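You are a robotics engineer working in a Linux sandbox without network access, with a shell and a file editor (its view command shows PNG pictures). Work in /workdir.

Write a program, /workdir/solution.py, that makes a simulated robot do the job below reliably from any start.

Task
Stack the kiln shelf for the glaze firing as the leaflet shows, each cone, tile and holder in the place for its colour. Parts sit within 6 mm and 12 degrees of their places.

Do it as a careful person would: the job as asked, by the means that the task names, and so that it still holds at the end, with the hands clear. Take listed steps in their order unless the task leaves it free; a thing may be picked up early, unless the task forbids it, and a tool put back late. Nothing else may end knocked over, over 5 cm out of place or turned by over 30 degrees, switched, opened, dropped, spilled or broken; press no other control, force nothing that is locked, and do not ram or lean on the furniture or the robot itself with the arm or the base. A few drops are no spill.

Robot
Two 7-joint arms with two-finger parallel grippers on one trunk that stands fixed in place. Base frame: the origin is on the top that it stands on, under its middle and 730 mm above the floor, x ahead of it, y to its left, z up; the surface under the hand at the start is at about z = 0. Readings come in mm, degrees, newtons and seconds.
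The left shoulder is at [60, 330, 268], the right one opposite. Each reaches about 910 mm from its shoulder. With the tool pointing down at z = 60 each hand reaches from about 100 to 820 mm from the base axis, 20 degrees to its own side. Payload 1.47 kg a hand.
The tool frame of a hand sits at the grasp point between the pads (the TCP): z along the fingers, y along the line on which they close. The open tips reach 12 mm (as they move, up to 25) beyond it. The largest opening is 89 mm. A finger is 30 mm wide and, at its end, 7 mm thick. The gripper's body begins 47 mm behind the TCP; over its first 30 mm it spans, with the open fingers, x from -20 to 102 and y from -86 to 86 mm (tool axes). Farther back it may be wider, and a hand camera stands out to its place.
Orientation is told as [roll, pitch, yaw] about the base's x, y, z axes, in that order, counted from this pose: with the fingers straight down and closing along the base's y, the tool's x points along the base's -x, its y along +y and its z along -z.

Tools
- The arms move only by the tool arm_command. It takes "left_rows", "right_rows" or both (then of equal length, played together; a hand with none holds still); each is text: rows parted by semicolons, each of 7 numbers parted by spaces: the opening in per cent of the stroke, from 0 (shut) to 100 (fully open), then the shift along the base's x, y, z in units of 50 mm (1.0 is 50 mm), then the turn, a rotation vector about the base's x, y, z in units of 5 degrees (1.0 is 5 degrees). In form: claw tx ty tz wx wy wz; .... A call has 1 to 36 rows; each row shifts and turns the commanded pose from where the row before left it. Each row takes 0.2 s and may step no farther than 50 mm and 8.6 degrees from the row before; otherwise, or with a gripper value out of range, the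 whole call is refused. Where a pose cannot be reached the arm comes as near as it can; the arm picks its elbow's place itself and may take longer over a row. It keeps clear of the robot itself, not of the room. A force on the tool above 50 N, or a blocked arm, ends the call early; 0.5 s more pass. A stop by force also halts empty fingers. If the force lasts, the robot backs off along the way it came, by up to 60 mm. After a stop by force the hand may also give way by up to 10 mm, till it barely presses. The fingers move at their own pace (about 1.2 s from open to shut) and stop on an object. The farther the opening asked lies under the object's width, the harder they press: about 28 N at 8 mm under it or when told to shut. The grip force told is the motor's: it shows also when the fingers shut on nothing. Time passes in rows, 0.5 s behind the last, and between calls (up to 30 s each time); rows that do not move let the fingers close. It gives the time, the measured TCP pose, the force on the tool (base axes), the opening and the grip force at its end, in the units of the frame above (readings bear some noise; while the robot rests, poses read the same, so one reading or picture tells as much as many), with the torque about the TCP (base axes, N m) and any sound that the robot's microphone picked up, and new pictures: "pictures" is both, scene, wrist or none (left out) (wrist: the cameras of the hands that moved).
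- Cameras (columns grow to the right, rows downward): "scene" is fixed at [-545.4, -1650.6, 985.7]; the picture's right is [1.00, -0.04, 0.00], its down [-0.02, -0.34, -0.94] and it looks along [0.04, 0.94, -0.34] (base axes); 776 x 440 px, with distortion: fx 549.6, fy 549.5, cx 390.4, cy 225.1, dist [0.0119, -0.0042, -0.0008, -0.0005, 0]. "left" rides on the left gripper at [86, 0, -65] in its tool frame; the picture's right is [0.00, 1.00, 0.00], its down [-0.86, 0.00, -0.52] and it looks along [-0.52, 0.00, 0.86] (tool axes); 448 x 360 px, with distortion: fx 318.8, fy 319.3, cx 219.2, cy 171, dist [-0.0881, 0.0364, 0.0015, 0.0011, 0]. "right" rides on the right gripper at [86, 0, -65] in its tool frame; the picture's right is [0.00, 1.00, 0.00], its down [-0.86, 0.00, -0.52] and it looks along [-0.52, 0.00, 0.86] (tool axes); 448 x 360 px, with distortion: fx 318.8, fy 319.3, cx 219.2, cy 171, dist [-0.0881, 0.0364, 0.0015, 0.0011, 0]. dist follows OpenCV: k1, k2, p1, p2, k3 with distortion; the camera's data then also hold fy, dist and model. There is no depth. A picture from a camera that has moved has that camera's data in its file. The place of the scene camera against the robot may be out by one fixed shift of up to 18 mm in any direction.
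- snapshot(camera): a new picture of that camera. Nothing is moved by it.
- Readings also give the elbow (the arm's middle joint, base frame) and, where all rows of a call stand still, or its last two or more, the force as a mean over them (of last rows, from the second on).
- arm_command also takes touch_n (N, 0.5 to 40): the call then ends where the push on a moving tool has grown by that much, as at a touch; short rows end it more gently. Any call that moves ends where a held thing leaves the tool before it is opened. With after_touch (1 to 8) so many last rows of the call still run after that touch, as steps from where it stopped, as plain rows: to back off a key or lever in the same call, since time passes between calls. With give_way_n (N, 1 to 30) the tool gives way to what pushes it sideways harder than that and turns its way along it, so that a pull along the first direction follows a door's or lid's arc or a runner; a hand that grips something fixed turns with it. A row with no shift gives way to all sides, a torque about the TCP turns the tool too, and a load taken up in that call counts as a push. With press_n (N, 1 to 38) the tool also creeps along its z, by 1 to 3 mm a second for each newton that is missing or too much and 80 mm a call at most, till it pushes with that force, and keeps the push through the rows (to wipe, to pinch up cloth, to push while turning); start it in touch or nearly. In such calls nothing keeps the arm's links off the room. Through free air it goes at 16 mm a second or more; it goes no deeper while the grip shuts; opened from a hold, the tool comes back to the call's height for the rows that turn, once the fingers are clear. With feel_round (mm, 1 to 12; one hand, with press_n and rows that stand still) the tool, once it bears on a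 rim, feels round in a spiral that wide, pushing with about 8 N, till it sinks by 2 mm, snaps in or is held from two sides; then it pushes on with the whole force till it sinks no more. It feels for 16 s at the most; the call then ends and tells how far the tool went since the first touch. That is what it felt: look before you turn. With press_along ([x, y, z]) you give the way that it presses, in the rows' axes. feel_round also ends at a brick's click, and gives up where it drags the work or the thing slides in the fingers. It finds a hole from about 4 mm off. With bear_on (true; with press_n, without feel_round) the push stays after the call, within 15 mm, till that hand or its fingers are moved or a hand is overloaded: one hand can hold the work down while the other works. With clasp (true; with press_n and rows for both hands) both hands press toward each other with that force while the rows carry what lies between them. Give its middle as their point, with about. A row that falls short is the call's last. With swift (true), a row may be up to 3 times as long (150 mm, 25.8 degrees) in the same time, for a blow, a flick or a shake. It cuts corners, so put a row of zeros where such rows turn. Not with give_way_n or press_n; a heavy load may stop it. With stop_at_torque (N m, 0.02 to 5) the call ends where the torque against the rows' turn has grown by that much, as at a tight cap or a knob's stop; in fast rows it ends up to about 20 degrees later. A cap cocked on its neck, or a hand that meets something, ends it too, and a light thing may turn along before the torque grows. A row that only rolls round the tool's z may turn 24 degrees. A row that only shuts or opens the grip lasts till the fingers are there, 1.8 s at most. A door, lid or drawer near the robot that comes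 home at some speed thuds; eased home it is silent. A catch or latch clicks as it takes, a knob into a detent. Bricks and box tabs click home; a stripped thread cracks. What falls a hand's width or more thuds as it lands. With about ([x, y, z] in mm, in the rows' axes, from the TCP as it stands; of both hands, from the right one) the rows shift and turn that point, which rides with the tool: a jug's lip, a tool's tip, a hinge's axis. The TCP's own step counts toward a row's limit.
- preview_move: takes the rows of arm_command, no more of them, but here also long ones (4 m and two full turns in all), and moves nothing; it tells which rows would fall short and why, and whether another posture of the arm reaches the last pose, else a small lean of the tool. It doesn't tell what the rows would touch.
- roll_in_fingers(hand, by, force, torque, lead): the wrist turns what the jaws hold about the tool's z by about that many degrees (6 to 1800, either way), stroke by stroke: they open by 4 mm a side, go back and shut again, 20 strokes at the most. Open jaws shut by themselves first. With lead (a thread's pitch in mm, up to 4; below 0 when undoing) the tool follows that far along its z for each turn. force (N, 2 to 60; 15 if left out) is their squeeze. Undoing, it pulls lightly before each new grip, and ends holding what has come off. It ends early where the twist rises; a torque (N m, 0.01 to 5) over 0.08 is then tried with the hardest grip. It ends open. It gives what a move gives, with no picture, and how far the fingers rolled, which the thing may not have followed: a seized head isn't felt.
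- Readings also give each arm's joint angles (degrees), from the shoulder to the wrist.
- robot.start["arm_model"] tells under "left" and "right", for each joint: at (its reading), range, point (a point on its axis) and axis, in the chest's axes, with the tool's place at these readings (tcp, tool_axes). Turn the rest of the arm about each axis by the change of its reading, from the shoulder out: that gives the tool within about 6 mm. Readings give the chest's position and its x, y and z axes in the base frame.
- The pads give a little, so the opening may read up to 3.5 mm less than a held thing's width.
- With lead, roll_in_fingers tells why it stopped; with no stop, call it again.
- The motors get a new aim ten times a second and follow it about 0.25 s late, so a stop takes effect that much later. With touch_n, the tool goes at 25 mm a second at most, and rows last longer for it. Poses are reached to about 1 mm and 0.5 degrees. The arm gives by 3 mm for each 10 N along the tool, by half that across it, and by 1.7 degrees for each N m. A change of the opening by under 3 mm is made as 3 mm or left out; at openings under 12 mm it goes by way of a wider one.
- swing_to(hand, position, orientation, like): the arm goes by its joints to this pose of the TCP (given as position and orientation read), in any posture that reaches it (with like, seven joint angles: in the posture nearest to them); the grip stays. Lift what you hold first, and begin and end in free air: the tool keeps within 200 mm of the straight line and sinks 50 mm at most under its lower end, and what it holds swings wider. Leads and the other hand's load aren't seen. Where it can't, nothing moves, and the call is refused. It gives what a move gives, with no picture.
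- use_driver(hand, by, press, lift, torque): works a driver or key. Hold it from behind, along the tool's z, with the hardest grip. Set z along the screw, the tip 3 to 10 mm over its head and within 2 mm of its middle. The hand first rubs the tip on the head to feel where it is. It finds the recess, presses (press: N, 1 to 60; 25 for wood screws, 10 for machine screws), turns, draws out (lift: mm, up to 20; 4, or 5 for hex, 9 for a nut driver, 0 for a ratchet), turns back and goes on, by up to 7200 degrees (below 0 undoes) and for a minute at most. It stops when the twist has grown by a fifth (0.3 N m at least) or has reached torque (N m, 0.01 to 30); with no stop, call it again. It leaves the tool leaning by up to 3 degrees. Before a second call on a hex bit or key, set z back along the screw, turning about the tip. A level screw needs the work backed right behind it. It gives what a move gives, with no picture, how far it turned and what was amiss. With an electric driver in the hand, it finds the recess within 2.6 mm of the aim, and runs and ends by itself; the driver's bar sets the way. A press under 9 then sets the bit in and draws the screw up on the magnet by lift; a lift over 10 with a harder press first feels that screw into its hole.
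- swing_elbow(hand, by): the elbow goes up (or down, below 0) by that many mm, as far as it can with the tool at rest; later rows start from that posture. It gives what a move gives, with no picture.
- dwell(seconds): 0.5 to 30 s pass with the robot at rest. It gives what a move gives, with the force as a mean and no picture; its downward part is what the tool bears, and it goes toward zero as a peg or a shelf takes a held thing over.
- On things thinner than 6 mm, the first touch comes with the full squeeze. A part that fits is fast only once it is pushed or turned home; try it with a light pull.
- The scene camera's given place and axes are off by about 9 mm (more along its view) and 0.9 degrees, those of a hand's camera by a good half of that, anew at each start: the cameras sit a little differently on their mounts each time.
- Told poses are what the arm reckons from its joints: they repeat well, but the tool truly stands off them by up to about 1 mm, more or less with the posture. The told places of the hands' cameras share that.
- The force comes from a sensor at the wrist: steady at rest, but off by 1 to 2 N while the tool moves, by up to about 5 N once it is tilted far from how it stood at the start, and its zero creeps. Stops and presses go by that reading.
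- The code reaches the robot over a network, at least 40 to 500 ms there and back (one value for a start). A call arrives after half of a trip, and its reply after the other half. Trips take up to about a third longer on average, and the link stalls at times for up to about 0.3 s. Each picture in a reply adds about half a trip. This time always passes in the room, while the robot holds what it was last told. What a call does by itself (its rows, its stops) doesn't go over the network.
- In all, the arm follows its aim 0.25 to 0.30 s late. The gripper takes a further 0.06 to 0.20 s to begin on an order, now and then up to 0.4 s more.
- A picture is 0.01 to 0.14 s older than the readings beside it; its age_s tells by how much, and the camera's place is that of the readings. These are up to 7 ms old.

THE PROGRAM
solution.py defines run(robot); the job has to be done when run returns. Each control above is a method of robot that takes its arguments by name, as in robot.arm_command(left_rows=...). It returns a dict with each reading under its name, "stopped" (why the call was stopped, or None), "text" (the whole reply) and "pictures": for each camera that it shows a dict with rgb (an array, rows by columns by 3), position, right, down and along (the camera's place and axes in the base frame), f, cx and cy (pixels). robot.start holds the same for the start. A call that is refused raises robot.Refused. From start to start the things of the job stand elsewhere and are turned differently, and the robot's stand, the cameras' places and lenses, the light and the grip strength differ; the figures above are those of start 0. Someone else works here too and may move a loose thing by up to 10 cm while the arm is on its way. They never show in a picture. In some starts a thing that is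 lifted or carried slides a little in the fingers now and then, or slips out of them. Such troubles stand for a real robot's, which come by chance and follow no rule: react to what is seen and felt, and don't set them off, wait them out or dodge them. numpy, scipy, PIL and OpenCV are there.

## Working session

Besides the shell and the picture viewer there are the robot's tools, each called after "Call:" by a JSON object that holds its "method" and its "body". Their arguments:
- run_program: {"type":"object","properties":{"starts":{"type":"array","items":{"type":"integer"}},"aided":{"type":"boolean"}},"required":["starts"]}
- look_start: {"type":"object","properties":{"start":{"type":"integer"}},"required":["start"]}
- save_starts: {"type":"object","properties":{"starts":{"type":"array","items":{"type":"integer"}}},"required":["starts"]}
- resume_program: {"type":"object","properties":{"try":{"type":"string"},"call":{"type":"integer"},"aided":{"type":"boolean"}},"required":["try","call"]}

Start 0 reads:
time_s: 0.0
left_position: [425.2, 182.5, 256.0]
left_orientation: [0.0, 0.0, 0.0]
left_contact_force: [0.0, 0.0, 0.0]
left_torque: [0.0, 0.0, 0.0]
left_gripper_width: 88.8
left_grasp_force: 0.1
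left_joint angles: [38.5, -16.0, -14.9, 128.3, -4.4, 67.3, -154.1]
left_elbow: [42.9, 361.1, 564.0]
right_position: [372.8, -120.4, 328.6]
right_orientation: [0.0, 0.0, 0.1]
right_contact_force: [0.0, 0.0, 0.0]
right_torque: [0.0, 0.0, 0.0]
right_gripper_width: 88.8
right_grasp_force: 0.0
right_joint angles: [62.4, -22.1, -23.4, 120.2, -8.7, 80.3, -137.9]
right_elbow: [47.9, -398.0, 557.9]
chest position: [0.0, 0.1, 268.1]
chest axes: [[1.0, 0.0004, 0.0], [-0.0004, 1.0, 0.0], [0.0, 0.0, 1.0]]
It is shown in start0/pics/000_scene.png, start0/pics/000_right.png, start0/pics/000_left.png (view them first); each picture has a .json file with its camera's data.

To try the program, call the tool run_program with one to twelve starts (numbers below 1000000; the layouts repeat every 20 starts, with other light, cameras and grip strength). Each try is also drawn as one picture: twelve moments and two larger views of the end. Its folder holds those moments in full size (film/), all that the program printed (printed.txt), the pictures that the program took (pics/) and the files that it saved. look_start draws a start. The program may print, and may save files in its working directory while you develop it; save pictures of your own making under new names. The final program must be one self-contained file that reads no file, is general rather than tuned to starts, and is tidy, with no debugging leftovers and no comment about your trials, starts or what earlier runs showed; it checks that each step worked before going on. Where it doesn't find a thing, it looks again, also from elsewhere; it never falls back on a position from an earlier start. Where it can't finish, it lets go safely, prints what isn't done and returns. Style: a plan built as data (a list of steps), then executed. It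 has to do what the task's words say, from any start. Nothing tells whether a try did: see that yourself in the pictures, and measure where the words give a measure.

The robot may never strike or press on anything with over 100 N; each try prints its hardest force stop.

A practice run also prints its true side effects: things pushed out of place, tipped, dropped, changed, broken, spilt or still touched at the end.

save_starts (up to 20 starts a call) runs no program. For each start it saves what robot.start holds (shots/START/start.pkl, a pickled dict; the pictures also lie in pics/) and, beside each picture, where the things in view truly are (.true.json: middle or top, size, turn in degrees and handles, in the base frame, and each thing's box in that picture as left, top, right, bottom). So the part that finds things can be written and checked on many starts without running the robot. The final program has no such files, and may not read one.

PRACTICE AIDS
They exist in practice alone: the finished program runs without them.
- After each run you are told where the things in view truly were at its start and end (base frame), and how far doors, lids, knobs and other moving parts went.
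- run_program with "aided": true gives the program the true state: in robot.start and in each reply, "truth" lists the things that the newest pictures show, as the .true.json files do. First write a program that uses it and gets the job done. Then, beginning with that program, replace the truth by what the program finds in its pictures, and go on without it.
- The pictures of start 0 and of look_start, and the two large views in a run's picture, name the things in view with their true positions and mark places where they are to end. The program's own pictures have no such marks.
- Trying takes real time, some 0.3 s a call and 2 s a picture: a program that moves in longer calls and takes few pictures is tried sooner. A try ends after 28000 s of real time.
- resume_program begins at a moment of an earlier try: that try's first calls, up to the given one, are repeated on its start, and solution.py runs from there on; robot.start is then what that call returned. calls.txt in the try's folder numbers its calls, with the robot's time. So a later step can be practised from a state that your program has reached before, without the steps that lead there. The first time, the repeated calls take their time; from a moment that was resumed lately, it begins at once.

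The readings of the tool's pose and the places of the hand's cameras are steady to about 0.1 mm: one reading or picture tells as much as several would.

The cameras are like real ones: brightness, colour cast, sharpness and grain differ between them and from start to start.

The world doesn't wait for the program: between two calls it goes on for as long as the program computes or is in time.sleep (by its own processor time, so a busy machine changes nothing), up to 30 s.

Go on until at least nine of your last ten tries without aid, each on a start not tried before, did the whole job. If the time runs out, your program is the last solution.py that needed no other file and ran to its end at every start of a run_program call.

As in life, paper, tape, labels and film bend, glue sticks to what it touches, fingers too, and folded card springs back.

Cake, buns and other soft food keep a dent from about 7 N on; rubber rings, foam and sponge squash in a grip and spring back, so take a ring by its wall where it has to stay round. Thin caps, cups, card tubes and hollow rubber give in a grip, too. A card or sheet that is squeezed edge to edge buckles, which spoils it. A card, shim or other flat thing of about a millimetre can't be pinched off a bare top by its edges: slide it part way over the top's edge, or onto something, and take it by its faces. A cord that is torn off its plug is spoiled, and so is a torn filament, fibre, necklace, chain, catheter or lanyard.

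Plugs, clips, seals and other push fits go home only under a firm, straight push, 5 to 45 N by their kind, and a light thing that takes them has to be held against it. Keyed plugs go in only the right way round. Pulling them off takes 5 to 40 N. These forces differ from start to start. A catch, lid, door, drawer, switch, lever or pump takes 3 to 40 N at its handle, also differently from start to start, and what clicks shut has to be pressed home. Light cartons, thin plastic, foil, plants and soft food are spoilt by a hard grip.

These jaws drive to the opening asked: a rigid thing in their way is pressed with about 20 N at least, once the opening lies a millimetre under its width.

```bash
cd /workdir; ls -laR . | head -50; for f in start0/pics/*.json; do echo $f; cat $f; echo; done; nproc; free -g; python3 --version
```

```text
.:
total 16
drwxr-xr-x  4 agent agent 4096 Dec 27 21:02 .
drwxr-xr-x 22 root  root  4096 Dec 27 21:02 ..
drwxr-xr-x  2 agent agent 4096 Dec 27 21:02 pics
drwxr-xr-x  3 agent agent 4096 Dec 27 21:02 start0

./pics:
total 8
drwxr-xr-x 2 agent agent 4096 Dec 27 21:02 .
drwxr-xr-x 4 agent agent 4096 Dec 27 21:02 ..

./start0:
total 12
drwxr-xr-x 3 agent agent 4096 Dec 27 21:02 .
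drwxr-xr-x 4 agent agent 4096 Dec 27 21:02 ..
drwxr-xr-x 2 agent agent 4096 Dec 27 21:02 pics

./start0/pics:
total 936
drwxr-xr-x 2 agent agent   4096 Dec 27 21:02 .
drwxr-xr-x 3 agent agent   4096 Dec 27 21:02 ..
-rw-r--r-- 1 agent agent    272 Jan  1  1970 000_left.json
-rw-r--r-- 1 agent agent 206481 Jan  1  1970 000_left.png
-rw-r--r-- 1 agent agent    270 Jan  1  1970 000_right.json
-rw-r--r-- 1 agent agent 239443 Jan  1  1970 000_right.png
-rw-r--r-- 1 agent agent    277 Jan  1  1970 000_scene.json
-rw-r--r-- 1 agent agent 486854 Jan  1  1970 000_scene.png
start0/pics/000_left.json
{"position": [338.4, 182.1, 319.5], "right": [-0.0012, 1.0, -0.0011], "down": [0.8563, 0.0017, 0.5165], "along": [0.5165, -0.0003, -0.8563], "f": 318.8, "cx": 219.2, "cy": 171.0, "fy": 319.3, "dist": [-0.0881, 0.0364, 0.0015, 0.0011, 0], "model": "radial", "age_s": 0.033}
start0/pics/000_right.json
{"position": [285.7, -120.5, 394.0], "right": [-0.0015, 1.0, -0.0013], "down": [0.856, 0.002, 0.5169], "along": [0.5169, -0.0004, -0.856], "f": 318.8, "cx": 219.2, "cy": 171.0, "fy": 319.3, "dist": [-0.0881, 0.0364, 0.0015, 0.0011, 0], "model": "radial", "age_s": 0.024}
start0/pics/000_scene.json
{"position": [-545.4, -1650.6, 985.7], "right": [0.999, -0.0448, 0.0], "down": [-0.0153, -0.3422, -0.9395], "along": [0.0421, 0.9386, -0.3425], "f": 549.6, "cx": 390.4, "cy": 225.1, "fy": 549.5, "dist": [0.0119, -0.0042, -0.0008, -0.0005, 0], "model": "radial", "age_s": 0.023}
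2
               total        used        free      shared  buff/cache   available
Mem:               3           0           3           0           0           3
Swap:              0           0           0
Python 3.13.15
```

View /workdir/start0/pics/000_scene.png

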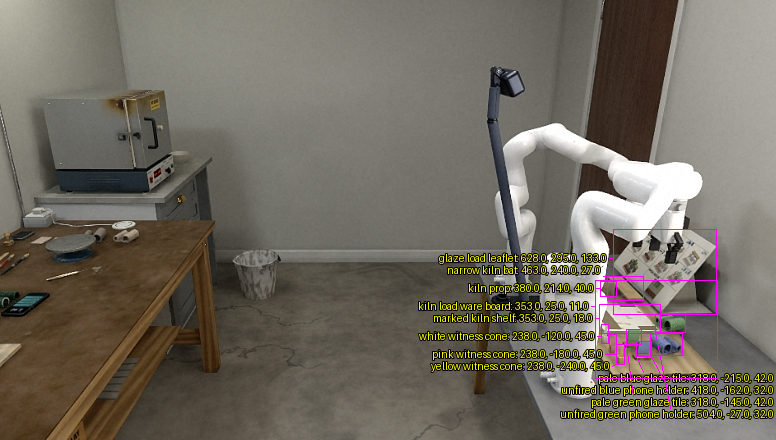

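View /workdir/start0/pics/000_right.png

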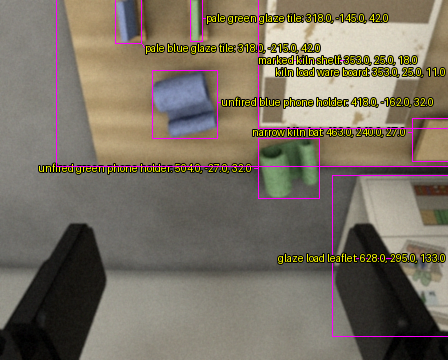

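View /workdir/start0/pics/000_left.png

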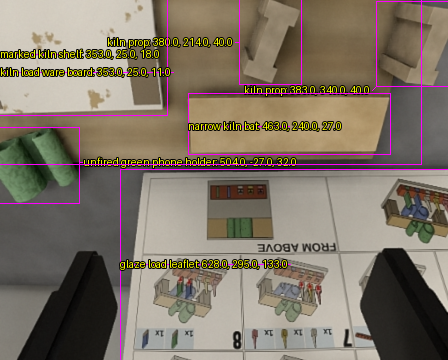

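Call:
{"method": "save_starts", "body": {"starts": [0,1,2,3,4,5,6,7,8,9,10,11,12,13,14,15,16,17,18,19]}}

```text
shots/0: start.pkl, pics/000_scene.true.json, pics/000_right.true.json, pics/000_left.true.json
shots/1: start.pkl, pics/000_scene.true.json, pics/000_right.true.json, pics/000_left.true.json
shots/2: start.pkl, pics/000_scene.true.json, pics/000_right.true.json, pics/000_left.true.json
shots/3: start.pkl, pics/000_scene.true.json, pics/000_right.true.json, pics/000_left.true.json
shots/4: start.pkl, pics/000_scene.true.json, pics/000_right.true.json, pics/000_left.true.json
shots/5: start.pkl, pics/000_scene.true.json, pics/000_right.true.json, pics/000_left.true.json
shots/6: start.pkl, pics/000_scene.true.json, pics/000_right.true.json, pics/000_left.true.json
shots/7: start.pkl, pics/000_scene.true.json, pics/000_right.true.json, pics/000_left.true.json
shots/8: start.pkl, pics/000_scene.true.json, pics/000_right.true.json, pics/000_left.true.json
shots/9: start.pkl, pics/000_scene.true.json, pics/000_right.true.json, pics/000_left.true.json
shots/10: start.pkl, pics/000_scene.true.json, pics/000_right.true.json, pics/000_left.true.json
shots/11: start.pkl, pics/000_scene.true.json, pics/000_right.true.json, pics/000_left.true.json
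shots/12: start.pkl, pics/000_scene.true.json, pics/000_right.true.json, pics/000_left.true.json
shots/13: start.pkl, pics/000_scene.true.json, pics/000_right.true.json, pics/000_left.true.json
shots/14: start.pkl, pics/000_scene.true.json, pics/000_right.true.json, pics/000_left.true.json
shots/15: start.pkl, pics/000_scene.true.json, pics/000_right.true.json, pics/000_left.true.json
shots/16: start.pkl, pics/000_scene.true.json, pics/000_right.true.json, pics/000_left.true.json
shots/17: start.pkl, pics/000_scene.true.json, pics/000_right.true.json, pics/000_left.true.json
shots/18: start.pkl, pics/000_scene.true.json, pics/000_right.true.json, pics/000_left.true.json
shots/19: start.pkl, pics/000_scene.true.json, pics/000_right.true.json, pics/000_left.true.json
```

Call:
{"method": "look_start", "body": {"start": 1}}

```text
time_s: 0.0
left_position: [447.8, 117.1, 277.5]
left_orientation: [0.0, 0.0, 0.0]
left_contact_force: [0.0, 0.0, 0.0]
left_torque: [0.0, 0.0, 0.0]
left_gripper_width: 88.8
left_grasp_force: 0.0
left_joint angles: [40.9, -6.9, -11.5, 116.2, -1.4, 70.5, -150.0]
left_elbow: [79.2, 328.0, 564.9]
right_position: [350.8, -171.8, 348.7]
right_orientation: [-0.1, 0.0, 0.2]
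right_contact_force: [0.0, 0.0, 0.0]
right_torque: [0.0, 0.0, 0.0]
right_gripper_width: 88.8
right_grasp_force: 0.0
right_joint angles: [62.6, -32.1, -24.6, 123.4, -12.9, 86.5, -138.0]
right_elbow: [26.2, -441.9, 541.9]
chest position: [0.0, 0.0, 267.8]
chest axes: [[1.0, 0.0, 0.0], [0.0, 1.0, 0.0], [0.0, 0.0, 1.0]]
pictures: runs/002_start1/pics/000_scene.png, runs/002_start1/pics/000_right.png, runs/002_start1/pics/000_left.png
```

```bash
cd /workdir; cat shots/0/pics/*.true.json | head -c 14000; echo; ls -R shots/0 runs; python3 -c "
import pickle
d=pickle.load(open('shots/0/start.pkl','rb'))
for k,v in d.items():
    if k!='pictures': print(k, repr(v)[:3000])
for k,v in d['pictures'].items(): print(k,{a:b for a,b in v.items() if a!='rgb'})
"; pip list 2>/dev/null
```

```text
{"time_s": 0.0, "things": [{"name": "kiln prop", "centre": [383.0, 340.0, 40.0], "size": [24.0, 56.0, 55.0], "yaw": -96.0, "tilt": 0, "foot_top_z": [12.0, 67.0], "box": [376, 1, 459, 86]}, {"name": "kiln prop", "centre": [380.0, 214.0, 40.0], "size": [24.0, 56.0, 55.0], "yaw": -108.0, "tilt": 0, "foot_top_z": [12.0, 67.0], "box": [239, -4, 301, 84]}, {"name": "narrow kiln bat", "centre": [463.0, 240.0, 27.0], "size": [190.0, 58.0, 10.0], "yaw": -90.0, "tilt": 0, "foot_top_z": [22.0, 32.0], "box": [188, 93, 390, 154]}, {"name": "pink witness cone", "centre": [238.0, -180.0, 45.0], "size": [15.0, 15.0, 66.0], "yaw": -90.0, "tilt": 0, "foot_top_z": [12.0, 78.0]}, {"name": "yellow witness cone", "centre": [238.0, -240.0, 45.0], "size": [15.0, 15.0, 66.0], "yaw": -90.0, "tilt": 0, "foot_top_z": [12.0, 78.0]}, {"name": "white witness cone", "centre": [238.0, -120.0, 45.0], "size": [15.0, 15.0, 66.0], "yaw": -90.0, "tilt": 0, "foot_top_z": [12.0, 78.0]}, {"name": "pale blue glaze tile", "centre": [318.0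, -215.0, 42.0], "size": [6.0, 36.0, 60.0], "yaw": -90.0, "tilt": 0, "foot_top_z": [12.0, 72.0]}, {"name": "unfired blue phone holder", "centre": [418.0, -162.0, 32.0], "size": [73.0, 60.0, 41.0], "yaw": 14.0, "tilt": 0, "foot_top_z": [12.0, 53.0]}, {"name": "pale green glaze tile", "centre": [318.0, -145.0, 42.0], "size": [6.0, 36.0, 60.0], "yaw": -90.0, "tilt": 0, "foot_top_z": [12.0, 72.0]}, {"name": "unfired green phone holder", "centre": [504.0, -27.0, 32.0], "size": [74.0, 60.0, 41.0], "yaw": 104.0, "tilt": 0, "foot_top_z": [12.0, 53.0], "box": [-16, 127, 79, 203]}, {"name": "glaze load leaflet", "centre": [628.0, 295.0, 133.0], "size": [420.0, 193.0, 265.0], "yaw": -90.0, "tilt": 0, "foot_top_z": [0.0, 265.0], "box": [120, 169, 460, 365]}, {"name": "marked kiln shelf", "centre": [353.0, 25.0, 18.0], "size": [190.0, 190.0, 12.0], "yaw": -90.0, "tilt": 0, "foot_top_z": [12.0, 24.0], "box": [-20, -23, 167, 115]}, {"name": "kiln load ware board", "centre": [353.0, 25.0, 11.0], "size": [640.0, 320.0, 22.0], "yaw": -90.0, "tilt": 0, "foot_top_z": [0.0, 22.0], "box": [-20, -19, 421, 164]}]}{"time_s": 0.0, "things": [{"name": "kiln prop", "centre": [383.0, 340.0, 40.0], "size": [24.0, 56.0, 55.0], "yaw": -96.0, "tilt": 0, "foot_top_z": [12.0, 67.0]}, {"name": "kiln prop", "centre": [380.0, 214.0, 40.0], "size": [24.0, 56.0, 55.0], "yaw": -108.0, "tilt": 0, "foot_top_z": [12.0, 67.0]}, {"name": "narrow kiln bat", "centre": [463.0, 240.0, 27.0], "size": [190.0, 58.0, 10.0], "yaw": -90.0, "tilt": 0, "foot_top_z": [22.0, 32.0], "box": [412, 118, 460, 161]}, {"name": "pink witness cone", "centre": [238.0, -180.0, 45.0], "size": [15.0, 15.0, 66.0], "yaw": -90.0, "tilt": 0, "foot_top_z": [12.0, 78.0]}, {"name": "yellow witness cone", "centre": [238.0, -240.0, 45.0], "size": [15.0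, 15.0, 66.0], "yaw": -90.0, "tilt": 0, "foot_top_z": [12.0, 78.0]}, {"name": "white witness cone", "centre": [238.0, -120.0, 45.0], "size": [15.0, 15.0, 66.0], "yaw": -90.0, "tilt": 0, "foot_top_z": [12.0, 78.0]}, {"name": "pale blue glaze tile", "centre": [318.0, -215.0, 42.0], "size": [6.0, 36.0, 60.0], "yaw": -90.0, "tilt": 0, "foot_top_z": [12.0, 72.0], "box": [115, -1, 141, 43]}, {"name": "unfired blue phone holder", "centre": [418.0, -162.0, 32.0], "size": [73.0, 60.0, 41.0], "yaw": 14.0, "tilt": 0, "foot_top_z": [12.0, 53.0], "box": [152, 70, 217, 138]}, {"name": "pale green glaze tile", "centre": [318.0, -145.0, 42.0], "size": [6.0, 36.0, 60.0], "yaw": -90.0, "tilt": 0, "foot_top_z": [12.0, 72.0], "box": [190, -2, 202, 41]}, {"name": "unfired green phone holder", "centre": [504.0, -27.0, 32.0], "size": [74.0, 60.0, 41.0], "yaw": 104.0, "tilt": 0, "foot_top_z": [12.0, 53.0], "box": [258, 138, 319, 198]}, {"name": "glaze load leaflet", "centre": [628.0, 295.0, 133.0], "size": [420.0, 193.0, 265.0], "yaw": -90.0, "tilt": 0, "foot_top_z": [0.0, 265.0], "box": [332, 175, 460, 336]}, {"name": "marked kiln shelf", "centre": [353.0, 25.0, 18.0], "size": [190.0, 190.0, 12.0], "yaw": -90.0, "tilt": 0, "foot_top_z": [12.0, 24.0], "box": [258, -23, 451, 128]}, {"name": "kiln load ware board", "centre": [353.0, 25.0, 11.0], "size": [640.0, 320.0, 22.0], "yaw": -90.0, "tilt": 0, "foot_top_z": [0.0, 22.0], "box": [56, -20, 460, 166]}]}{"time_s": 0.0, "things": [{"name": "kiln prop", "centre": [383.0, 340.0, 40.0], "size": [24.0, 56.0, 55.0], "yaw": -96.0, "tilt": 0, "foot_top_z": [12.0, 67.0]}, {"name": "kiln prop", "centre": [380.0, 214.0, 40.0], "size": [24.0, 56.0, 55.0], "yaw": -108.0, "tilt": 0, "foot_top_z": [12.0, 67.0], "box": [600, 281, 616, 296]}, {"name": "narrow kiln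 bat", "centre": [463.0, 240.0, 27.0], "size": [190.0, 58.0, 10.0], "yaw": -90.0, "tilt": 0, "foot_top_z": [22.0, 32.0], "box": [607, 276, 643, 300]}, {"name": "pink witness cone", "centre": [238.0, -180.0, 45.0], "size": [15.0, 15.0, 66.0], "yaw": -90.0, "tilt": 0, "foot_top_z": [12.0, 78.0], "box": [609, 334, 616, 354]}, {"name": "yellow witness cone", "centre": [238.0, -240.0, 45.0], "size": [15.0, 15.0, 66.0], "yaw": -90.0, "tilt": 0, "foot_top_z": [12.0, 78.0], "box": [616, 344, 624, 364]}, {"name": "white witness cone", "centre": [238.0, -120.0, 45.0], "size": [15.0, 15.0, 66.0], "yaw": -90.0, "tilt": 0, "foot_top_z": [12.0, 78.0], "box": [601, 324, 608, 343]}, {"name": "pale blue glaze tile", "centre": [318.0, -215.0, 42.0], "size": [6.0, 36.0, 60.0], "yaw": -90.0, "tilt": 0, "foot_top_z": [12.0, 72.0], "box": [636, 341, 651, 356]}, {"name": "unfired blue phone holder", "centre": [418.0, -162.0, 32.0], "size": [73.0, 60.0, 41.0], "yaw": 14.0, "tilt": 0, "foot_top_z": [12.0, 53.0], "box": [650, 333, 682, 355]}, {"name": "pale green glaze tile", "centre": [318.0, -145.0, 42.0], "size": [6.0, 36.0, 60.0], "yaw": -90.0, "tilt": 0, "foot_top_z": [12.0, 72.0], "box": [626, 329, 641, 344]}, {"name": "unfired green phone holder", "centre": [504.0, -27.0, 32.0], "size": [74.0, 60.0, 41.0], "yaw": 104.0, "tilt": 0, "foot_top_z": [12.0, 53.0], "box": [655, 314, 685, 332]}, {"name": "glaze load leaflet", "centre": [628.0, 295.0, 133.0], "size": [420.0, 193.0, 265.0], "yaw": -90.0, "tilt": 0, "foot_top_z": [0.0, 265.0], "box": [613, 229, 716, 314]}, {"name": "marked kiln shelf", "centre": [353.0, 25.0, 18.0], "size": [190.0, 190.0, 12.0], "yaw": -90.0, "tilt": 0, "foot_top_z": [12.0, 24.0], "box": [599, 304, 660, 333]}, {"name": "kiln load ware board", "centre": [353.0, 25.0,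 11.0], "size": [640.0, 320.0, 22.0], "yaw": -90.0, "tilt": 0, "foot_top_z": [0.0, 22.0], "box": [595, 280, 717, 378]}]}
runs:
002_start1

runs/002_start1:
pics

runs/002_start1/pics:
000_left.json
000_left.png
000_right.json
000_right.png
000_scene.json
000_scene.png

shots/0:
pics
start.pkl

shots/0/pics:
000_left.json
000_left.png
000_left.true.json
000_right.json
000_right.png
000_right.true.json
000_scene.json
000_scene.png
000_scene.true.json
stopped None
text 'time_s: 0.0\nleft_position: [425.2, 182.5, 256.0]\nleft_orientation: [0.0, 0.0, 0.0]\nleft_contact_force: [0.0, 0.0, 0.0]\nleft_torque: [0.0, 0.0, 0.0]\nleft_gripper_width: 88.8\nleft_grasp_force: 0.1\nleft_joint angles: [38.5, -16.0, -14.9, 128.3, -4.4, 67.3, -154.1]\nleft_elbow: [42.9, 361.1, 564.0]\nright_position: [372.8, -120.4, 328.6]\nright_orientation: [0.0, 0.0, 0.1]\nright_contact_force: [0.0, 0.0, 0.0]\nright_torque: [0.0, 0.0, 0.0]\nright_gripper_width: 88.8\nright_grasp_force: 0.0\nright_joint angles: [62.4, -22.1, -23.4, 120.2, -8.7, 80.3, -137.9]\nright_elbow: [47.9, -398.0, 557.9]\nchest position: [0.0, 0.1, 268.1]\nchest axes: [[1.0, 0.0004, 0.0], [-0.0004, 1.0, 0.0], [0.0, 0.0, 1.0]]'
time_s 0.0
left_position [425.2, 182.5, 256.0]
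left_orientation [0.0, 0.0, 0.0]
left_contact_force [0.0, 0.0, 0.0]
left_torque [0.0, 0.0, 0.0]
left_gripper_width 88.8
left_grasp_force 0.1
left_joint angles [38.5, -16.0, -14.9, 128.3, -4.4, 67.3, -154.1]
left_elbow [42.9, 361.1, 564.0]
right_position [372.8, -120.4, 328.6]
right_orientation [0.0, 0.0, 0.1]
right_contact_force [0.0, 0.0, 0.0]
right_torque [0.0, 0.0, 0.0]
right_gripper_width 88.8
right_grasp_force 0.0
right_joint angles [62.4, -22.1, -23.4, 120.2, -8.7, 80.3, -137.9]
right_elbow [47.9, -398.0, 557.9]
chest position [0.0, 0.1, 268.1]
chest axes [[1.0, 0.0004, 0.0], [-0.0004, 1.0, 0.0], [0.0, 0.0, 1.0]]
arm_model {'left': {'at': [38.45, -16.03, -14.88, 128.29, -4.41, 67.32, -154.14], 'range': [[-175.0, 175.0], [-116.0, 118.0], [-175.0, 175.0], [-3.0, 181.0], [-175.0, 175.0], [-95.0, 178.0], [-175.0, 175.0]], 'point': [[60.0, 330.0, 0.0], [60.0, 330.0, 0.0], [-3.4, 380.3, 281.6], [43.2, 360.5, 295.7], [357.0, 215.3, 234.7], [357.0, 215.3, 234.7], [425.4, 182.2, 137.7]], 'axis': [[0.0, 0.0, -1.0], [0.6219, 0.7831, 0.0], [0.2162, -0.1717, -0.9611], [0.4077, 0.9104, -0.0709], [-0.8303, 0.4019, 0.3861], [0.4357, 0.9001, 0.0001], [0.0004, -0.0003, 1.0]], 'slides': [False, False, False, False, False, False, False], 'tcp': [425.4, 182.2, -12.1], 'tool_axes': [[-1.0, -0.0005, 0.0004], [-0.0005, 1.0, 0.0003], [-0.0004, 0.0003, -1.0]]}, 'right': {'at': [62.44, -22.08, -23.38, 120.24, -8.7, 80.3, -137.95], 'range': [[-175.0, 175.0], [-116.0, 118.0], [-175.0, 175.0], [-3.0, 181.0], [-175.0, 175.0], [-95.0, 178.0], [-175.0, 175.0]], 'point': [[60.0, -330.0, 0.0], [60.0, -330.0, 0.0], [9.0, -427.6, 271.5], [48.2, -397.7, 289.7], [316.2, -171.5, 307.4], [316.2, -171.5, 307.4], [372.6, -120.5, 210.4]], 'axis': [[0.0, 0.0, 1.0], [-0.8865, 0.4627, 0.0], [-0.1739, -0.3332, 0.9267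], [-0.6436, 0.7507, 0.1492], [0.7315, 0.6606, -0.1686], [-0.6702, 0.7421, 0.0], [0.0, 0.0, -1.0]], 'slides': [False, False, False, False, False, False, False], 'tcp': [372.6, -120.5, 60.6], 'tool_axes': [[-1.0, -0.0005, 0.0], [-0.0005, 1.0, 0.0], [0.0, 0.0, -1.0]]}}
scene {'position': array([ -545.4, -1650.6,   985.7]), 'right': array([ 0.999 , -0.0448,  0.    ]), 'down': array([-0.0153, -0.3422, -0.9395]), 'along': array([ 0.0421,  0.9386, -0.3425]), 'f': 549.6, 'cx': 390.4, 'cy': 225.1, 'fy': 549.5, 'dist': array([ 0.0119, -0.0042, -0.0008, -0.0005,  0.    ]), 'model': 'radial', 'age_s': 0.023}
right {'position': array([ 285.7, -120.5,  394. ]), 'right': array([-0.0015,  1.    , -0.0013]), 'down': array([0.856 , 0.002 , 0.5169]), 'along': array([ 5.169e-01, -4.000e-04, -8.560e-01]), 'f': 318.8, 'cx': 219.2, 'cy': 171.0, 'fy': 319.3, 'dist': array([-0.0881,  0.0364,  0.0015,  0.0011,  0.    ]), 'model': 'radial', 'age_s': 0.024}
left {'position': array([338.4, 182.1, 319.5]), 'right': array([-0.0012,  1.    , -0.0011]), 'down': array([0.8563, 0.0017, 0.5165]), 'along': array([ 5.165e-01, -3.000e-04, -8.563e-01]), 'f': 318.8, 'cx': 219.2, 'cy': 171.0, 'fy': 319.3, 'dist': array([-0.0881,  0.0364,  0.0015,  0.0011,  0.    ]), 'model': 'radial', 'age_s': 0.033}
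```

View /workdir/runs/002_start1/pics/000_scene.png

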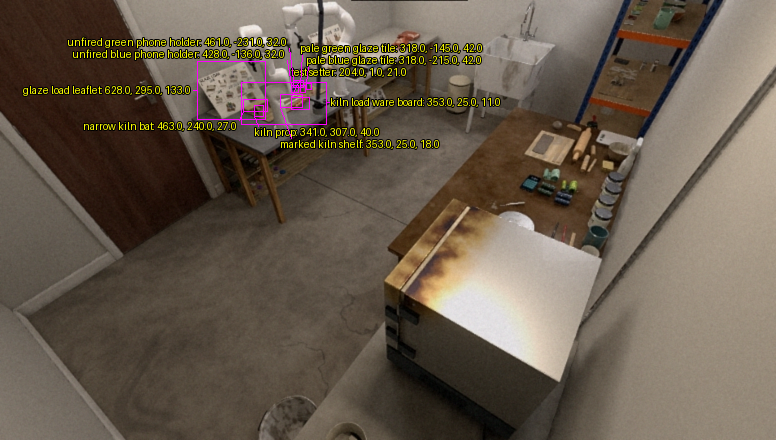

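```bash
cd /workdir; cat > tab.py <<'E'
import json,pickle,sys
for s in range(20):
    d=pickle.load(open(f'shots/{s}/start.pkl','rb'))
    print('---',s,d['left_position'],d['right_position'],d['chest position'], d['pictures']['scene']['position'], d['pictures']['left']['f'],d['pictures']['right']['f'],d['pictures']['left']['rgb'].shape)
    t=json.load(open(f'shots/{s}/pics/000_scene.true.json'))
    seen={}
    for c in ('scene','left','right'):
        for x in json.load(open(f'shots/{s}/pics/000_{c}.true.json'))['things']:
            seen[(x['name'],tuple(x['centre']))]=x
    for k,x in sorted(seen.items()):
        print('   ',x['name'][:22].ljust(22),x['centre'],x['size'],x['yaw'],{a:b for a,b in x.items() if a not in('name','centre','size','yaw','box','tilt','foot_top_z')} or '')
E
python3 tab.py > tab.txt; head -90 tab.txt; python3 -c "import numpy,scipy,cv2,PIL;print(numpy.__version__,scipy.__version__,cv2.__version__,PIL.__version__)"; python3 -c "import matplotlib"; python3 -c "import sklearn"; python3 -c "import torch"; which gcc
```

```text
--- 0 [425.2, 182.5, 256.0] [372.8, -120.4, 328.6] [0.0, 0.1, 268.1] [ -545.4 -1650.6   985.7] 318.8 318.8 (360, 448, 3)
    glaze load leaflet     [628.0, 295.0, 133.0] [420.0, 193.0, 265.0] -90.0 
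    kiln load ware board   [353.0, 25.0, 11.0] [640.0, 320.0, 22.0] -90.0 
    kiln prop              [380.0, 214.0, 40.0] [24.0, 56.0, 55.0] -108.0 
    kiln prop              [383.0, 340.0, 40.0] [24.0, 56.0, 55.0] -96.0 
    marked kiln shelf      [353.0, 25.0, 18.0] [190.0, 190.0, 12.0] -90.0 
    narrow kiln bat        [463.0, 240.0, 27.0] [190.0, 58.0, 10.0] -90.0 
    pale blue glaze tile   [318.0, -215.0, 42.0] [6.0, 36.0, 60.0] -90.0 
    pale green glaze tile  [318.0, -145.0, 42.0] [6.0, 36.0, 60.0] -90.0 
    pink witness cone      [238.0, -180.0, 45.0] [15.0, 15.0, 66.0] -90.0 
    unfired blue phone hol [418.0, -162.0, 32.0] [73.0, 60.0, 41.0] 14.0 
    unfired green phone ho [504.0, -27.0, 32.0] [74.0, 60.0, 41.0] 104.0 
    white witness cone     [238.0, -120.0, 45.0] [15.0, 15.0, 66.0] -90.0 
    yellow witness cone    [238.0, -240.0, 45.0] [15.0, 15.0, 66.0] -90.0 
--- 1 [447.8, 117.1, 277.5] [350.8, -171.8, 348.7] [0.0, 0.0, 267.8] [-1911.1  1807.3  1367. ] 318.8 318.8 (360, 448, 3)
    glaze load leaflet     [628.0, 295.0, 133.0] [420.0, 193.0, 265.0] -90.0 
    kiln load ware board   [353.0, 25.0, 11.0] [640.0, 320.0, 22.0] -90.0 
    kiln prop              [340.0, 168.0, 40.0] [24.0, 56.0, 55.0] -64.0 
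    kiln prop              [341.0, 307.0, 40.0] [24.0, 56.0, 55.0] -106.0 
    marked kiln shelf      [353.0, 25.0, 18.0] [190.0, 190.0, 12.0] -90.0 
    narrow kiln bat        [463.0, 240.0, 27.0] [190.0, 58.0, 10.0] -90.0 
    pale blue glaze tile   [318.0, -215.0, 42.0] [6.0, 36.0, 60.0] -90.0 
    pale green glaze tile  [318.0, -145.0, 42.0] [6.0, 36.0, 60.0] -90.0 
    test setter            [204.0, 1.0, 21.0] [170.0, 45.0, 18.0] -81.0 
    unfired blue phone hol [428.0, -136.0, 32.0] [73.0, 60.0, 41.0] -90.0 
    unfired green phone ho [461.0, -231.0, 32.0] [74.0, 60.0, 41.0] -77.0 
--- 2 [386.0, 64.3, 300.8] [355.5, -296.2, 340.7] [-0.0, -0.1, 268.2] [-7.840e+01  4.000e-01  7.644e+02] 318.8 318.8 (360, 448, 3)
    glaze load leaflet     [628.0, 195.0, 133.0] [420.0, 193.0, 265.0] -90.0 
    kiln load ware board   [353.0, -75.0, 11.0] [640.0, 320.0, 22.0] -90.0 
    kiln prop              [378.0, 195.0, 40.0] [24.0, 56.0, 55.0] -139.0 
    kiln prop              [386.0, 80.0, 40.0] [24.0, 56.0, 55.0] -174.0 
    marked kiln shelf      [353.0, -75.0, 18.0] [190.0, 190.0, 12.0] -90.0 
    narrow kiln bat        [463.0, 140.0, 27.0] [190.0, 58.0, 10.0] -90.0 
    pale blue glaze tile   [318.0, -315.0, 42.0] [6.0, 36.0, 60.0] -90.0 
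    pale green glaze tile  [318.0, -245.0, 42.0] [6.0, 36.0, 60.0] -90.0 
    pink witness cone      [238.0, -280.0, 45.0] [15.0, 15.0, 66.0] -90.0 
    test setter            [197.0, 132.0, 21.0] [170.0, 45.0, 18.0] -76.0 
    unfired blue phone hol [492.0, -259.0, 32.0] [73.0, 60.0, 41.0] -103.0 
    unfired green phone ho [526.0, -112.0, 29.0] [74.0, 60.0, 41.0] 100.0 
    white witness cone     [238.0, -220.0, 45.0] [15.0, 15.0, 66.0] -90.0 
    yellow witness cone    [238.0, -340.0, 45.0] [15.0, 15.0, 66.0] -90.0 
--- 3 [377.0, 105.0, 312.2] [407.6, -220.1, 310.1] [0.2, -0.2, 268.0] [-82.1  14.1 762.4] 318.8 318.8 (360, 448, 3)
    glaze load leaflet     [579.0, 217.0, 133.0] [420.0, 193.0, 265.0] -90.0 
    kiln load ware board   [303.0, -25.0, 11.0] [640.0, 320.0, 22.0] -90.0 
    kiln prop              [290.0, 273.0, 40.0] [24.0, 56.0, 55.0] 68.0 
    kiln prop              [302.0, 173.0, 40.0] [24.0, 56.0, 55.0] 41.0 
    marked kiln shelf      [303.0, -25.0, 18.0] [190.0, 190.0, 12.0] -90.0 
    narrow kiln bat        [413.0, 190.0, 27.0] [190.0, 58.0, 10.0] -90.0 
    pale blue glaze tile   [268.0, -265.0, 42.0] [6.0, 36.0, 60.0] -90.0 
    pale green glaze tile  [268.0, -195.0, 42.0] [6.0, 36.0, 60.0] -90.0 
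    pink witness cone      [188.0, -230.0, 45.0] [15.0, 15.0, 66.0] -90.0 
    test setter            [145.0, 188.0, 21.0] [170.0, 45.0, 18.0] -134.0 
    unfired blue phone hol [378.0, -186.0, 32.0] [73.0, 60.0, 41.0] -90.0 
    unfired green phone ho [474.0, -86.0, 30.0] [74.0, 60.0, 41.0] 95.0 
    white witness cone     [188.0, -170.0, 45.0] [15.0, 15.0, 66.0] -90.0 
    yellow witness cone    [188.0, -290.0, 45.0] [15.0, 15.0, 66.0] -90.0 
--- 4 [404.8, 345.3, 272.1] [387.7, -55.3, 329.8] [-0.0, 0.0, 268.2] [-1817.1  -964.5   797.8] 318.8 318.8 (360, 448, 3)
    glaze load leaflet     [628.0, 395.0, 133.0] [420.0, 193.0, 265.0] -90.0 
    kiln load ware board   [353.0, 125.0, 11.0] [640.0, 320.0, 22.0] -90.0 
    kiln prop              [347.0, 397.0, 40.0] [24.0, 56.0, 55.0] 163.0 
    kiln prop              [361.0, 272.0, 40.0] [24.0, 56.0, 55.0] -144.0 
    marked kiln shelf      [353.0, 125.0, 18.0] [190.0, 190.0, 12.0] -90.0 
    narrow kiln bat        [463.0, 340.0, 27.0] [190.0, 58.0, 10.0] -90.0 
    pale blue glaze tile   [318.0, -115.0, 42.0] [6.0, 36.0, 60.0] -90.0 
    pale green glaze tile  [318.0, -45.0, 42.0] [6.0, 36.0, 60.0] -90.0 
    pink witness cone      [238.0, -80.0, 45.0] [15.0, 15.0, 66.0] -90.0 
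    test setter            [207.0, 234.0, 21.0] [170.0, 45.0, 18.0] -88.0 
    unfired blue phone hol [428.0, -36.0, 32.0] [73.0, 60.0, 41.0] -90.0 
    unfired green phone ho [395.0, -147.0, 32.0] [74.0, 60.0, 41.0] 111.0 
    white witness cone     [238.0, -20.0, 45.0] [15.0, 15.0, 66.0] -90.0 
    yellow witness cone    [238.0, -140.0, 45.0] [15.0, 15.0, 66.0] -90.0 
--- 5 [448.0, 115.7, 277.9] [406.5, -221.1, 292.8] [0.1, 0.1, 268.0] [-80.5  -2.5 762.7] 318.8 318.8 (360, 448, 3)
    glaze load leaflet     [578.0, 245.0, 133.0] [420.0, 193.0, 265.0] -90.0 
    kiln load ware board   [303.0, -25.0, 11.0] [640.0, 320.0, 22.0] -90.0 
    kiln prop              [306.0, 283.0, 40.0] [24.0, 56.0, 55.0] 75.0 
    kiln prop              [331.0, 124.0, 40.0] [24.0, 56.0, 55.0] -76.0 
    marked kiln shelf      [303.0, -25.0, 18.0] [190.0, 190.0, 12.0] -90.0 
    narrow kiln bat        [413.0, 190.0, 27.0] [190.0, 58.0, 10.0] -90.0 
    pale blue glaze tile   [268.0, -265.0, 42.0] [6.0, 36.0, 60.0] -90.0 
    pale green glaze tile  [268.0, -195.0, 42.0] [6.0, 36.0, 60.0] -90.0 
    pink witness cone      [188.0, -230.0, 45.0] [15.0, 15.0, 66.0] -90.0 
    test setter            [203.0, 193.0, 21.0] [170.0, 45.0, 18.0] -90.0 
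    unfired blue phone hol [378.0, -186.0, 32.0] [73.0, 60.0, 41.0] -90.0 
    unfired green phone ho [414.0, -299.0, 32.0] [74.0, 60.0, 41.0] -105.0 
    white witness cone     [188.0, -170.0, 45.0] [15.0, 15.0, 66.0] -90.0 
    yellow witness cone    [188.0, -290.0, 45.0] [15.0, 15.0, 66.0] -90.0 
--- 6 [359.4, 156.1, 321.3] [355.6, -162.7, 350.4] [0.0, 0.1, 268.0] [-1929.5  2025.8   976.9] 318.8 318.8 (360, 448, 3)
    glaze load leaflet     [628.0, 295.0, 133.0] [420.0, 193.0, 265.0] -90.0 
    kiln load ware board   [353.0, 25.0, 11.0] [640.0, 320.0, 22.0] -90.0 
    kiln prop              [361.0, 191.0, 40.0] [24.0, 56.0, 55.0] 30.0 
2.3.5 1.16.1 4.12.0 12.3.0Traceback (most recent call last):
  File "<string>", line 1, in <module>
    import matplotlib
ModuleNotFoundError: No module named 'matplotlib'
Traceback (most recent call last):
  File "<string>", line 1, in <module>
    import sklearn
ModuleNotFoundError: No module named 'sklearn'
Traceback (most recent call last):
  File "<string>", line 1, in <module>
    import torch
ModuleNotFoundError: No module named 'torch'
which: no gcc in (/usr/local/sbin:/usr/local/bin:/usr/sbin:/usr/bin:/sbin:/bin)
```

```bash
cd /workdir; cat > mont.py <<'E'
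import pickle,numpy as np,cv2
from PIL import Image
ims=[]
for s in range(8):
    d=pickle.load(open(f'shots/{s}/start.pkl','rb'))
    ims.append(np.hstack([d['pictures']['right']['rgb'],d['pictures']['left']['rgb']]))
Image.fromarray(np.vstack([np.hstack(ims[i:i+2]) for i in range(0,8,2)])).save('pics/m.png')
E
python3 mont.py
```

```text
(no output)
```

View /workdir/pics/m.png

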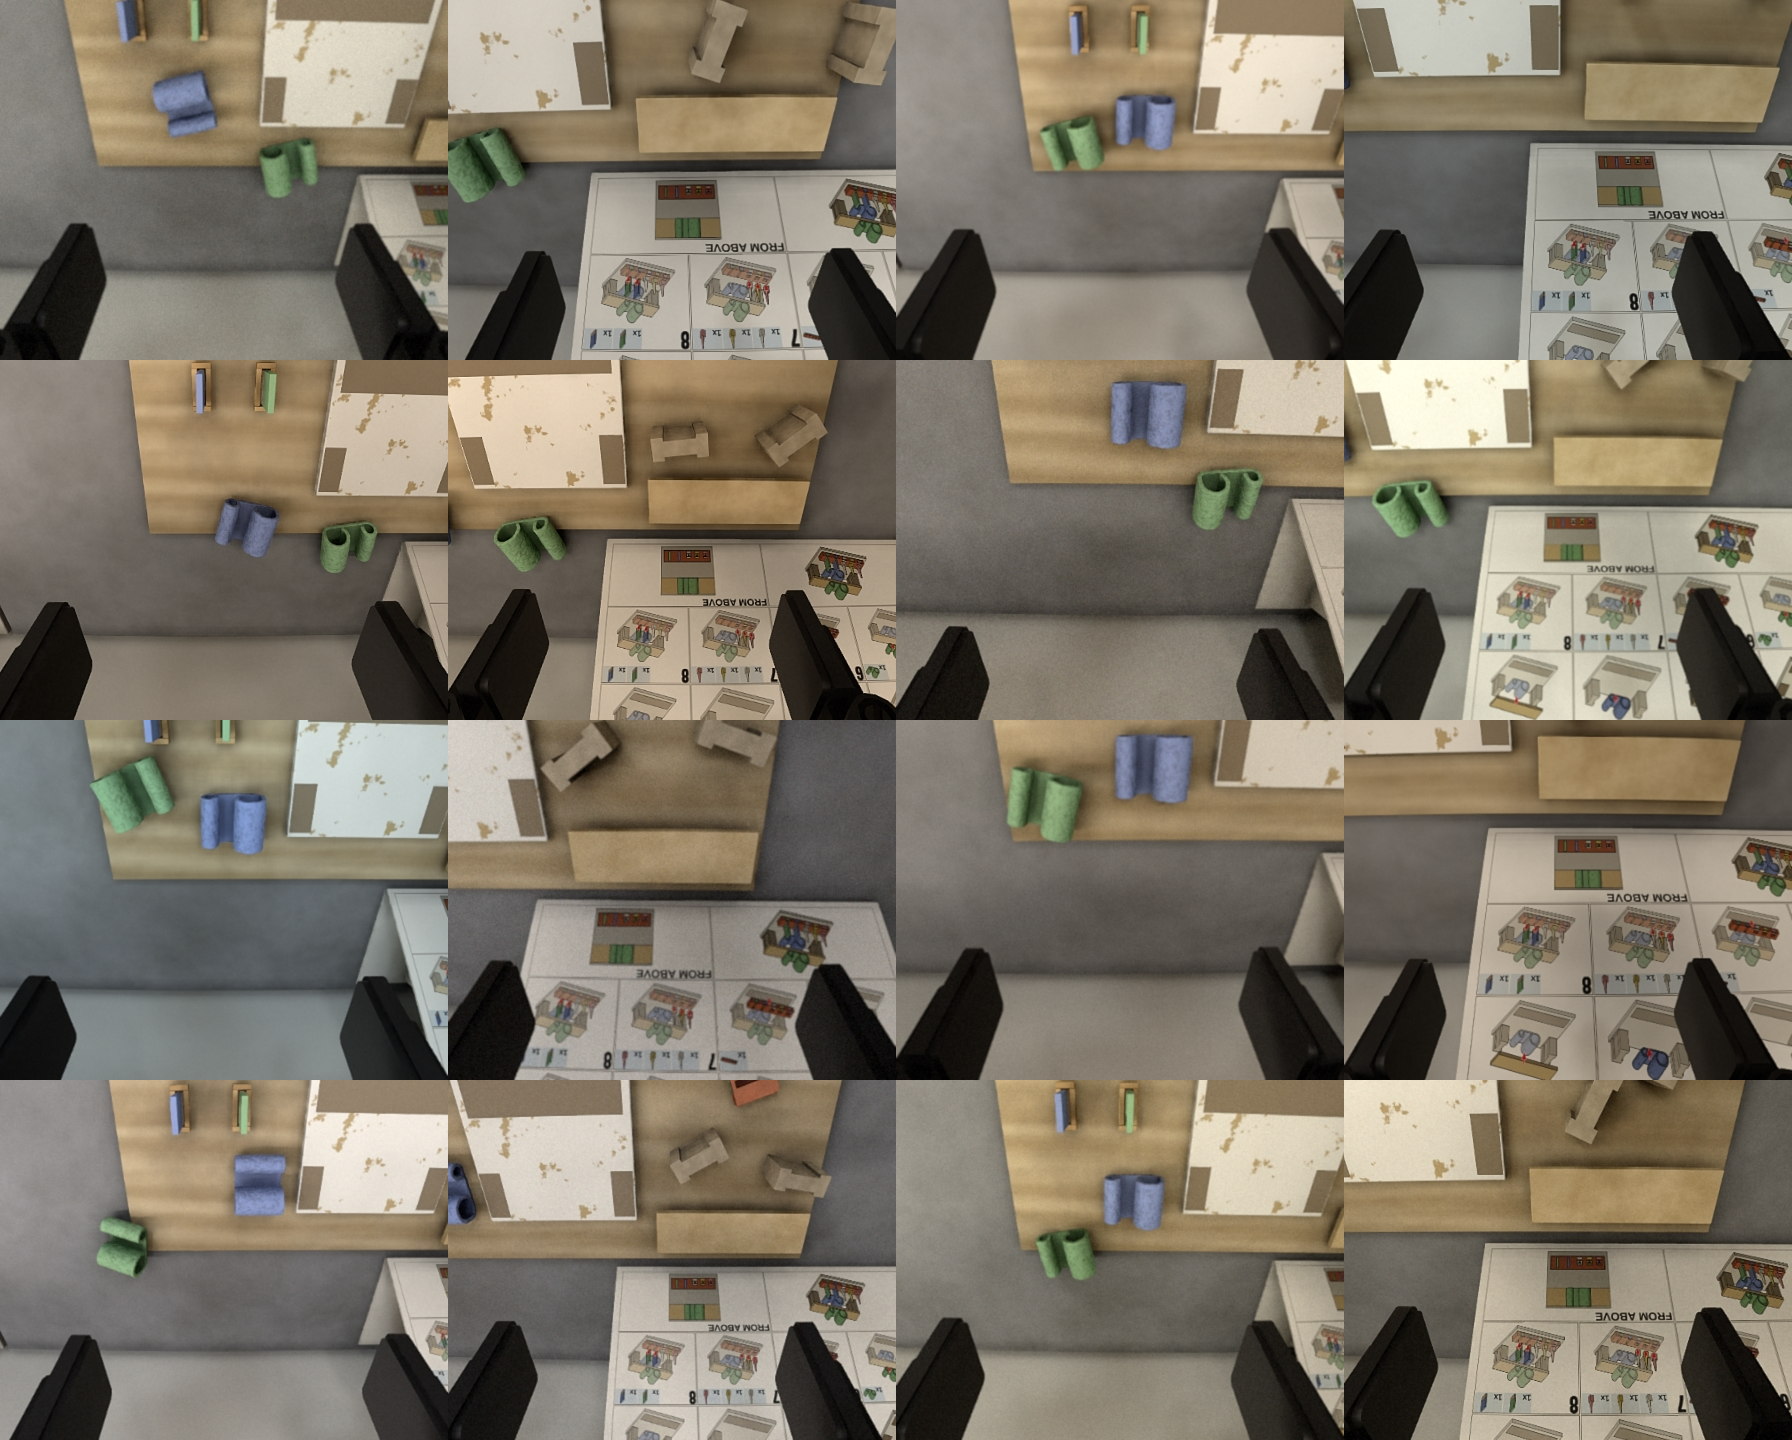

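```bash
cd /workdir; cat > tab2.py <<'E'
import json,pickle,sys,numpy as np
for s in range(20):
    d=pickle.load(open(f'shots/{s}/start.pkl','rb'))
    seen={}
    for c in ('scene','left','right'):
        for x in json.load(open(f'shots/{s}/pics/000_{c}.true.json'))['things']:
            seen[(x['name'],tuple(x['centre']))]=x
    sh=[x for x in seen.values() if 'shelf' in x['name']][0]
    o=np.array(sh['centre']);o[2]=0
    out=f"{s} shelf {o[:2]} {sh['yaw']} sc{d['pictures']['scene']['position'].round(-1).astype(int)}"
    for k,x in sorted(seen.items()):
        n=x['name']; r=(np.array(x['centre'])-o).astype(int)
        if 'shelf' in n or 'board' in n: continue
        nm={'kiln prop':'P','test setter':'S','narrow kiln bat':'bat','unfired blue phone holder':'HB','unfired green phone holder':'HG','glaze load leaflet':'L'}.get(n,n[:7])
        std={'bat':(110,215),'pale bl':(-35,-240),'pale gr':(-35,-170),'pink wi':(-115,-205),'white w':(-115,-145),'yellow ':(-115,-265)}
        if nm in std and tuple(r[:2])==std[nm] and x['yaw']==-90: continue
        out+=f" | {nm} {r[0]},{r[1]},{r[2]} y{x['yaw']:.0f}"+(f" t{x['tilt']}" if x['tilt'] else '')
    print(out)
E
python3 tab2.py
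```

```text
0 shelf [353.  25.] -90.0 sc[ -550 -1650   990] | L 275,270,133 y-90 | P 27,189,40 y-108 | P 30,315,40 y-96 | HB 65,-187,32 y14 | HG 151,-52,32 y104
1 shelf [353.  25.] -90.0 sc[-1910  1810  1370] | L 275,270,133 y-90 | P -13,143,40 y-64 | P -12,282,40 y-106 | S -149,-24,21 y-81 | HB 75,-161,32 y-90 | HG 108,-256,32 y-77
2 shelf [353. -75.] -90.0 sc[-80   0 760] | L 275,270,133 y-90 | P 25,270,40 y-139 | P 33,155,40 y-174 | S -156,207,21 y-76 | HB 139,-184,32 y-103 | HG 173,-37,29 y100 t17
3 shelf [303. -25.] -90.0 sc[-80  10 760] | L 276,242,133 y-90 | P -13,298,40 y68 | P -1,198,40 y41 | S -158,213,21 y-134 | HB 75,-161,32 y-90 | HG 171,-61,30 y95 t20
4 shelf [353. 125.] -90.0 sc[-1820  -960   800] | L 275,270,133 y-90 | P -6,272,40 y163 | P 8,147,40 y-144 | S -146,109,21 y-88 | HB 75,-161,32 y-90 | HG 42,-272,32 y111
5 shelf [303. -25.] -90.0 sc[-80   0 760] | L 275,270,133 y-90 | P 3,308,40 y75 | P 28,149,40 y-76 | S -100,218,21 y-90 | HB 75,-161,32 y-90 | HG 111,-274,32 y-105
6 shelf [353.  25.] -90.0 sc[-1930  2030   980] | L 275,270,133 y-90 | P 8,166,40 y30 | P 30,276,40 y171 | S -127,197,21 y21 | HB 54,-147,32 y-179 | HG 143,-333,29 y172 t18
7 shelf [353.  25.] -90.0 sc[ -510 -1690   870] | L 275,270,133 y-90 | P -22,236,40 y68 | P 20,177,40 y-115 | HB 75,-161,32 y-90 | HG 156,-251,32 y-81
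8 shelf [303. -25.] -90.0 sc[-80  10 760] | L 275,270,133 y-90 | P 5,145,40 y-90 | P 46,211,40 y-26 | S -134,161,21 y-5 | HB 75,-161,32 y-90 | HG 171,-140,30 y80 t18
9 shelf [353.  25.] -90.0 sc[-80   0 760] | L 276,234,133 y-89 | P 5,145,40 y-90 | P 17,280,40 y-126 | S -157,170,21 y-154 | HB 77,-153,32 y-84 | HG 25,-329,31 y145 t17
10 shelf [353.  25.] -90.0 sc[ -370 -1280  1100] | L 277,253,133 y-90 | P 8,207,40 y149 | P 29,281,40 y132 | stout f 75,-674,21 y-90 t90 | S -133,186,21 y-47 | HB 62,-164,32 y89 | HG -2,-311,32 y88
11 shelf [353. -25.] -90.0 sc[-1410 -1930  1420] | former  75,-695,6 y-90 | L 275,270,133 y-90 | P -26,159,40 y23 | P -25,286,40 y-96 | stout f 75,-674,21 y-90 t90 | S -100,218,21 y-90 | HB 75,-161,32 y-90 | HG 133,-258,32 y100
12 shelf [353.  75.] -90.0 sc[-80  10 760] | former  75,-695,6 y-90 | L 275,270,133 y-90 | P 5,293,40 y-52 | P 16,190,40 y-54 | stout f 75,-674,21 y-90 t90 | S -135,212,21 y136 | HB 57,-212,32 y20 | HG 151,-306,32 y179
13 shelf [353. 125.] -90.0 sc[-1650  -780  1410] | L 276,268,133 y-90 | P -24,144,40 y-132 | P 26,224,40 y-91 | S -154,220,21 y-55 | HB 138,-208,32 y-19 | HG 120,-304,32 y80
14 shelf [353.  25.] -90.0 sc[-80   0 760] | L 275,270,133 y-90 | P 15,163,40 y-80 | P 17,297,40 y-62 | S -132,198,21 y-26 | HB -158,-77,32 y152 | HG 172,-176,30 y31 t16
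15 shelf [303. -75.] -90.0 sc[ -650 -2030   990] | black t -115,-750,15 y-90 | former  75,-695,6 y-90 | L 275,270,133 y-90 | P 29,158,40 y-108 | stout f 75,-674,21 y-90 t90 | S -159,158,21 y-102 | HB 50,-223,32 y42 | HG -13,-331,30 y-83 t20
16 shelf [353. -25.] -90.0 sc[-1500  1870  1570] | L 275,270,133 y-90 | P -4,173,40 y-32 | P 0,282,40 y16 | S -100,218,21 y-90 | HB 120,-190,32 y-102 | HG 138,-328,31 y26 t18
17 shelf [353.  25.] -90.0 sc[-80   0 760] | L 276,264,133 y-90 | P 4,282,40 y31 | P 5,145,40 y-90 | S -100,218,21 y-90 | HB 30,-155,32 y83 | HG 115,-319,32 y-33
18 shelf [353.  25.] -90.0 sc[-80  10 760] | L 275,270,133 y-90 | P 17,286,40 y-93 | P 21,179,40 y-73 | S -153,136,21 y-92 | HB 65,-219,32 y92 | HG 54,-336,28 y88 t20
19 shelf [303.  25.] -90.0 sc[-1390  1990  1580] | L 275,270,133 y-90 | P 5,145,40 y-90 | P 22,276,40 y-56 | S -142,183,21 y27 | HB 85,-217,32 y81 | HG -16,-304,32 y16
```

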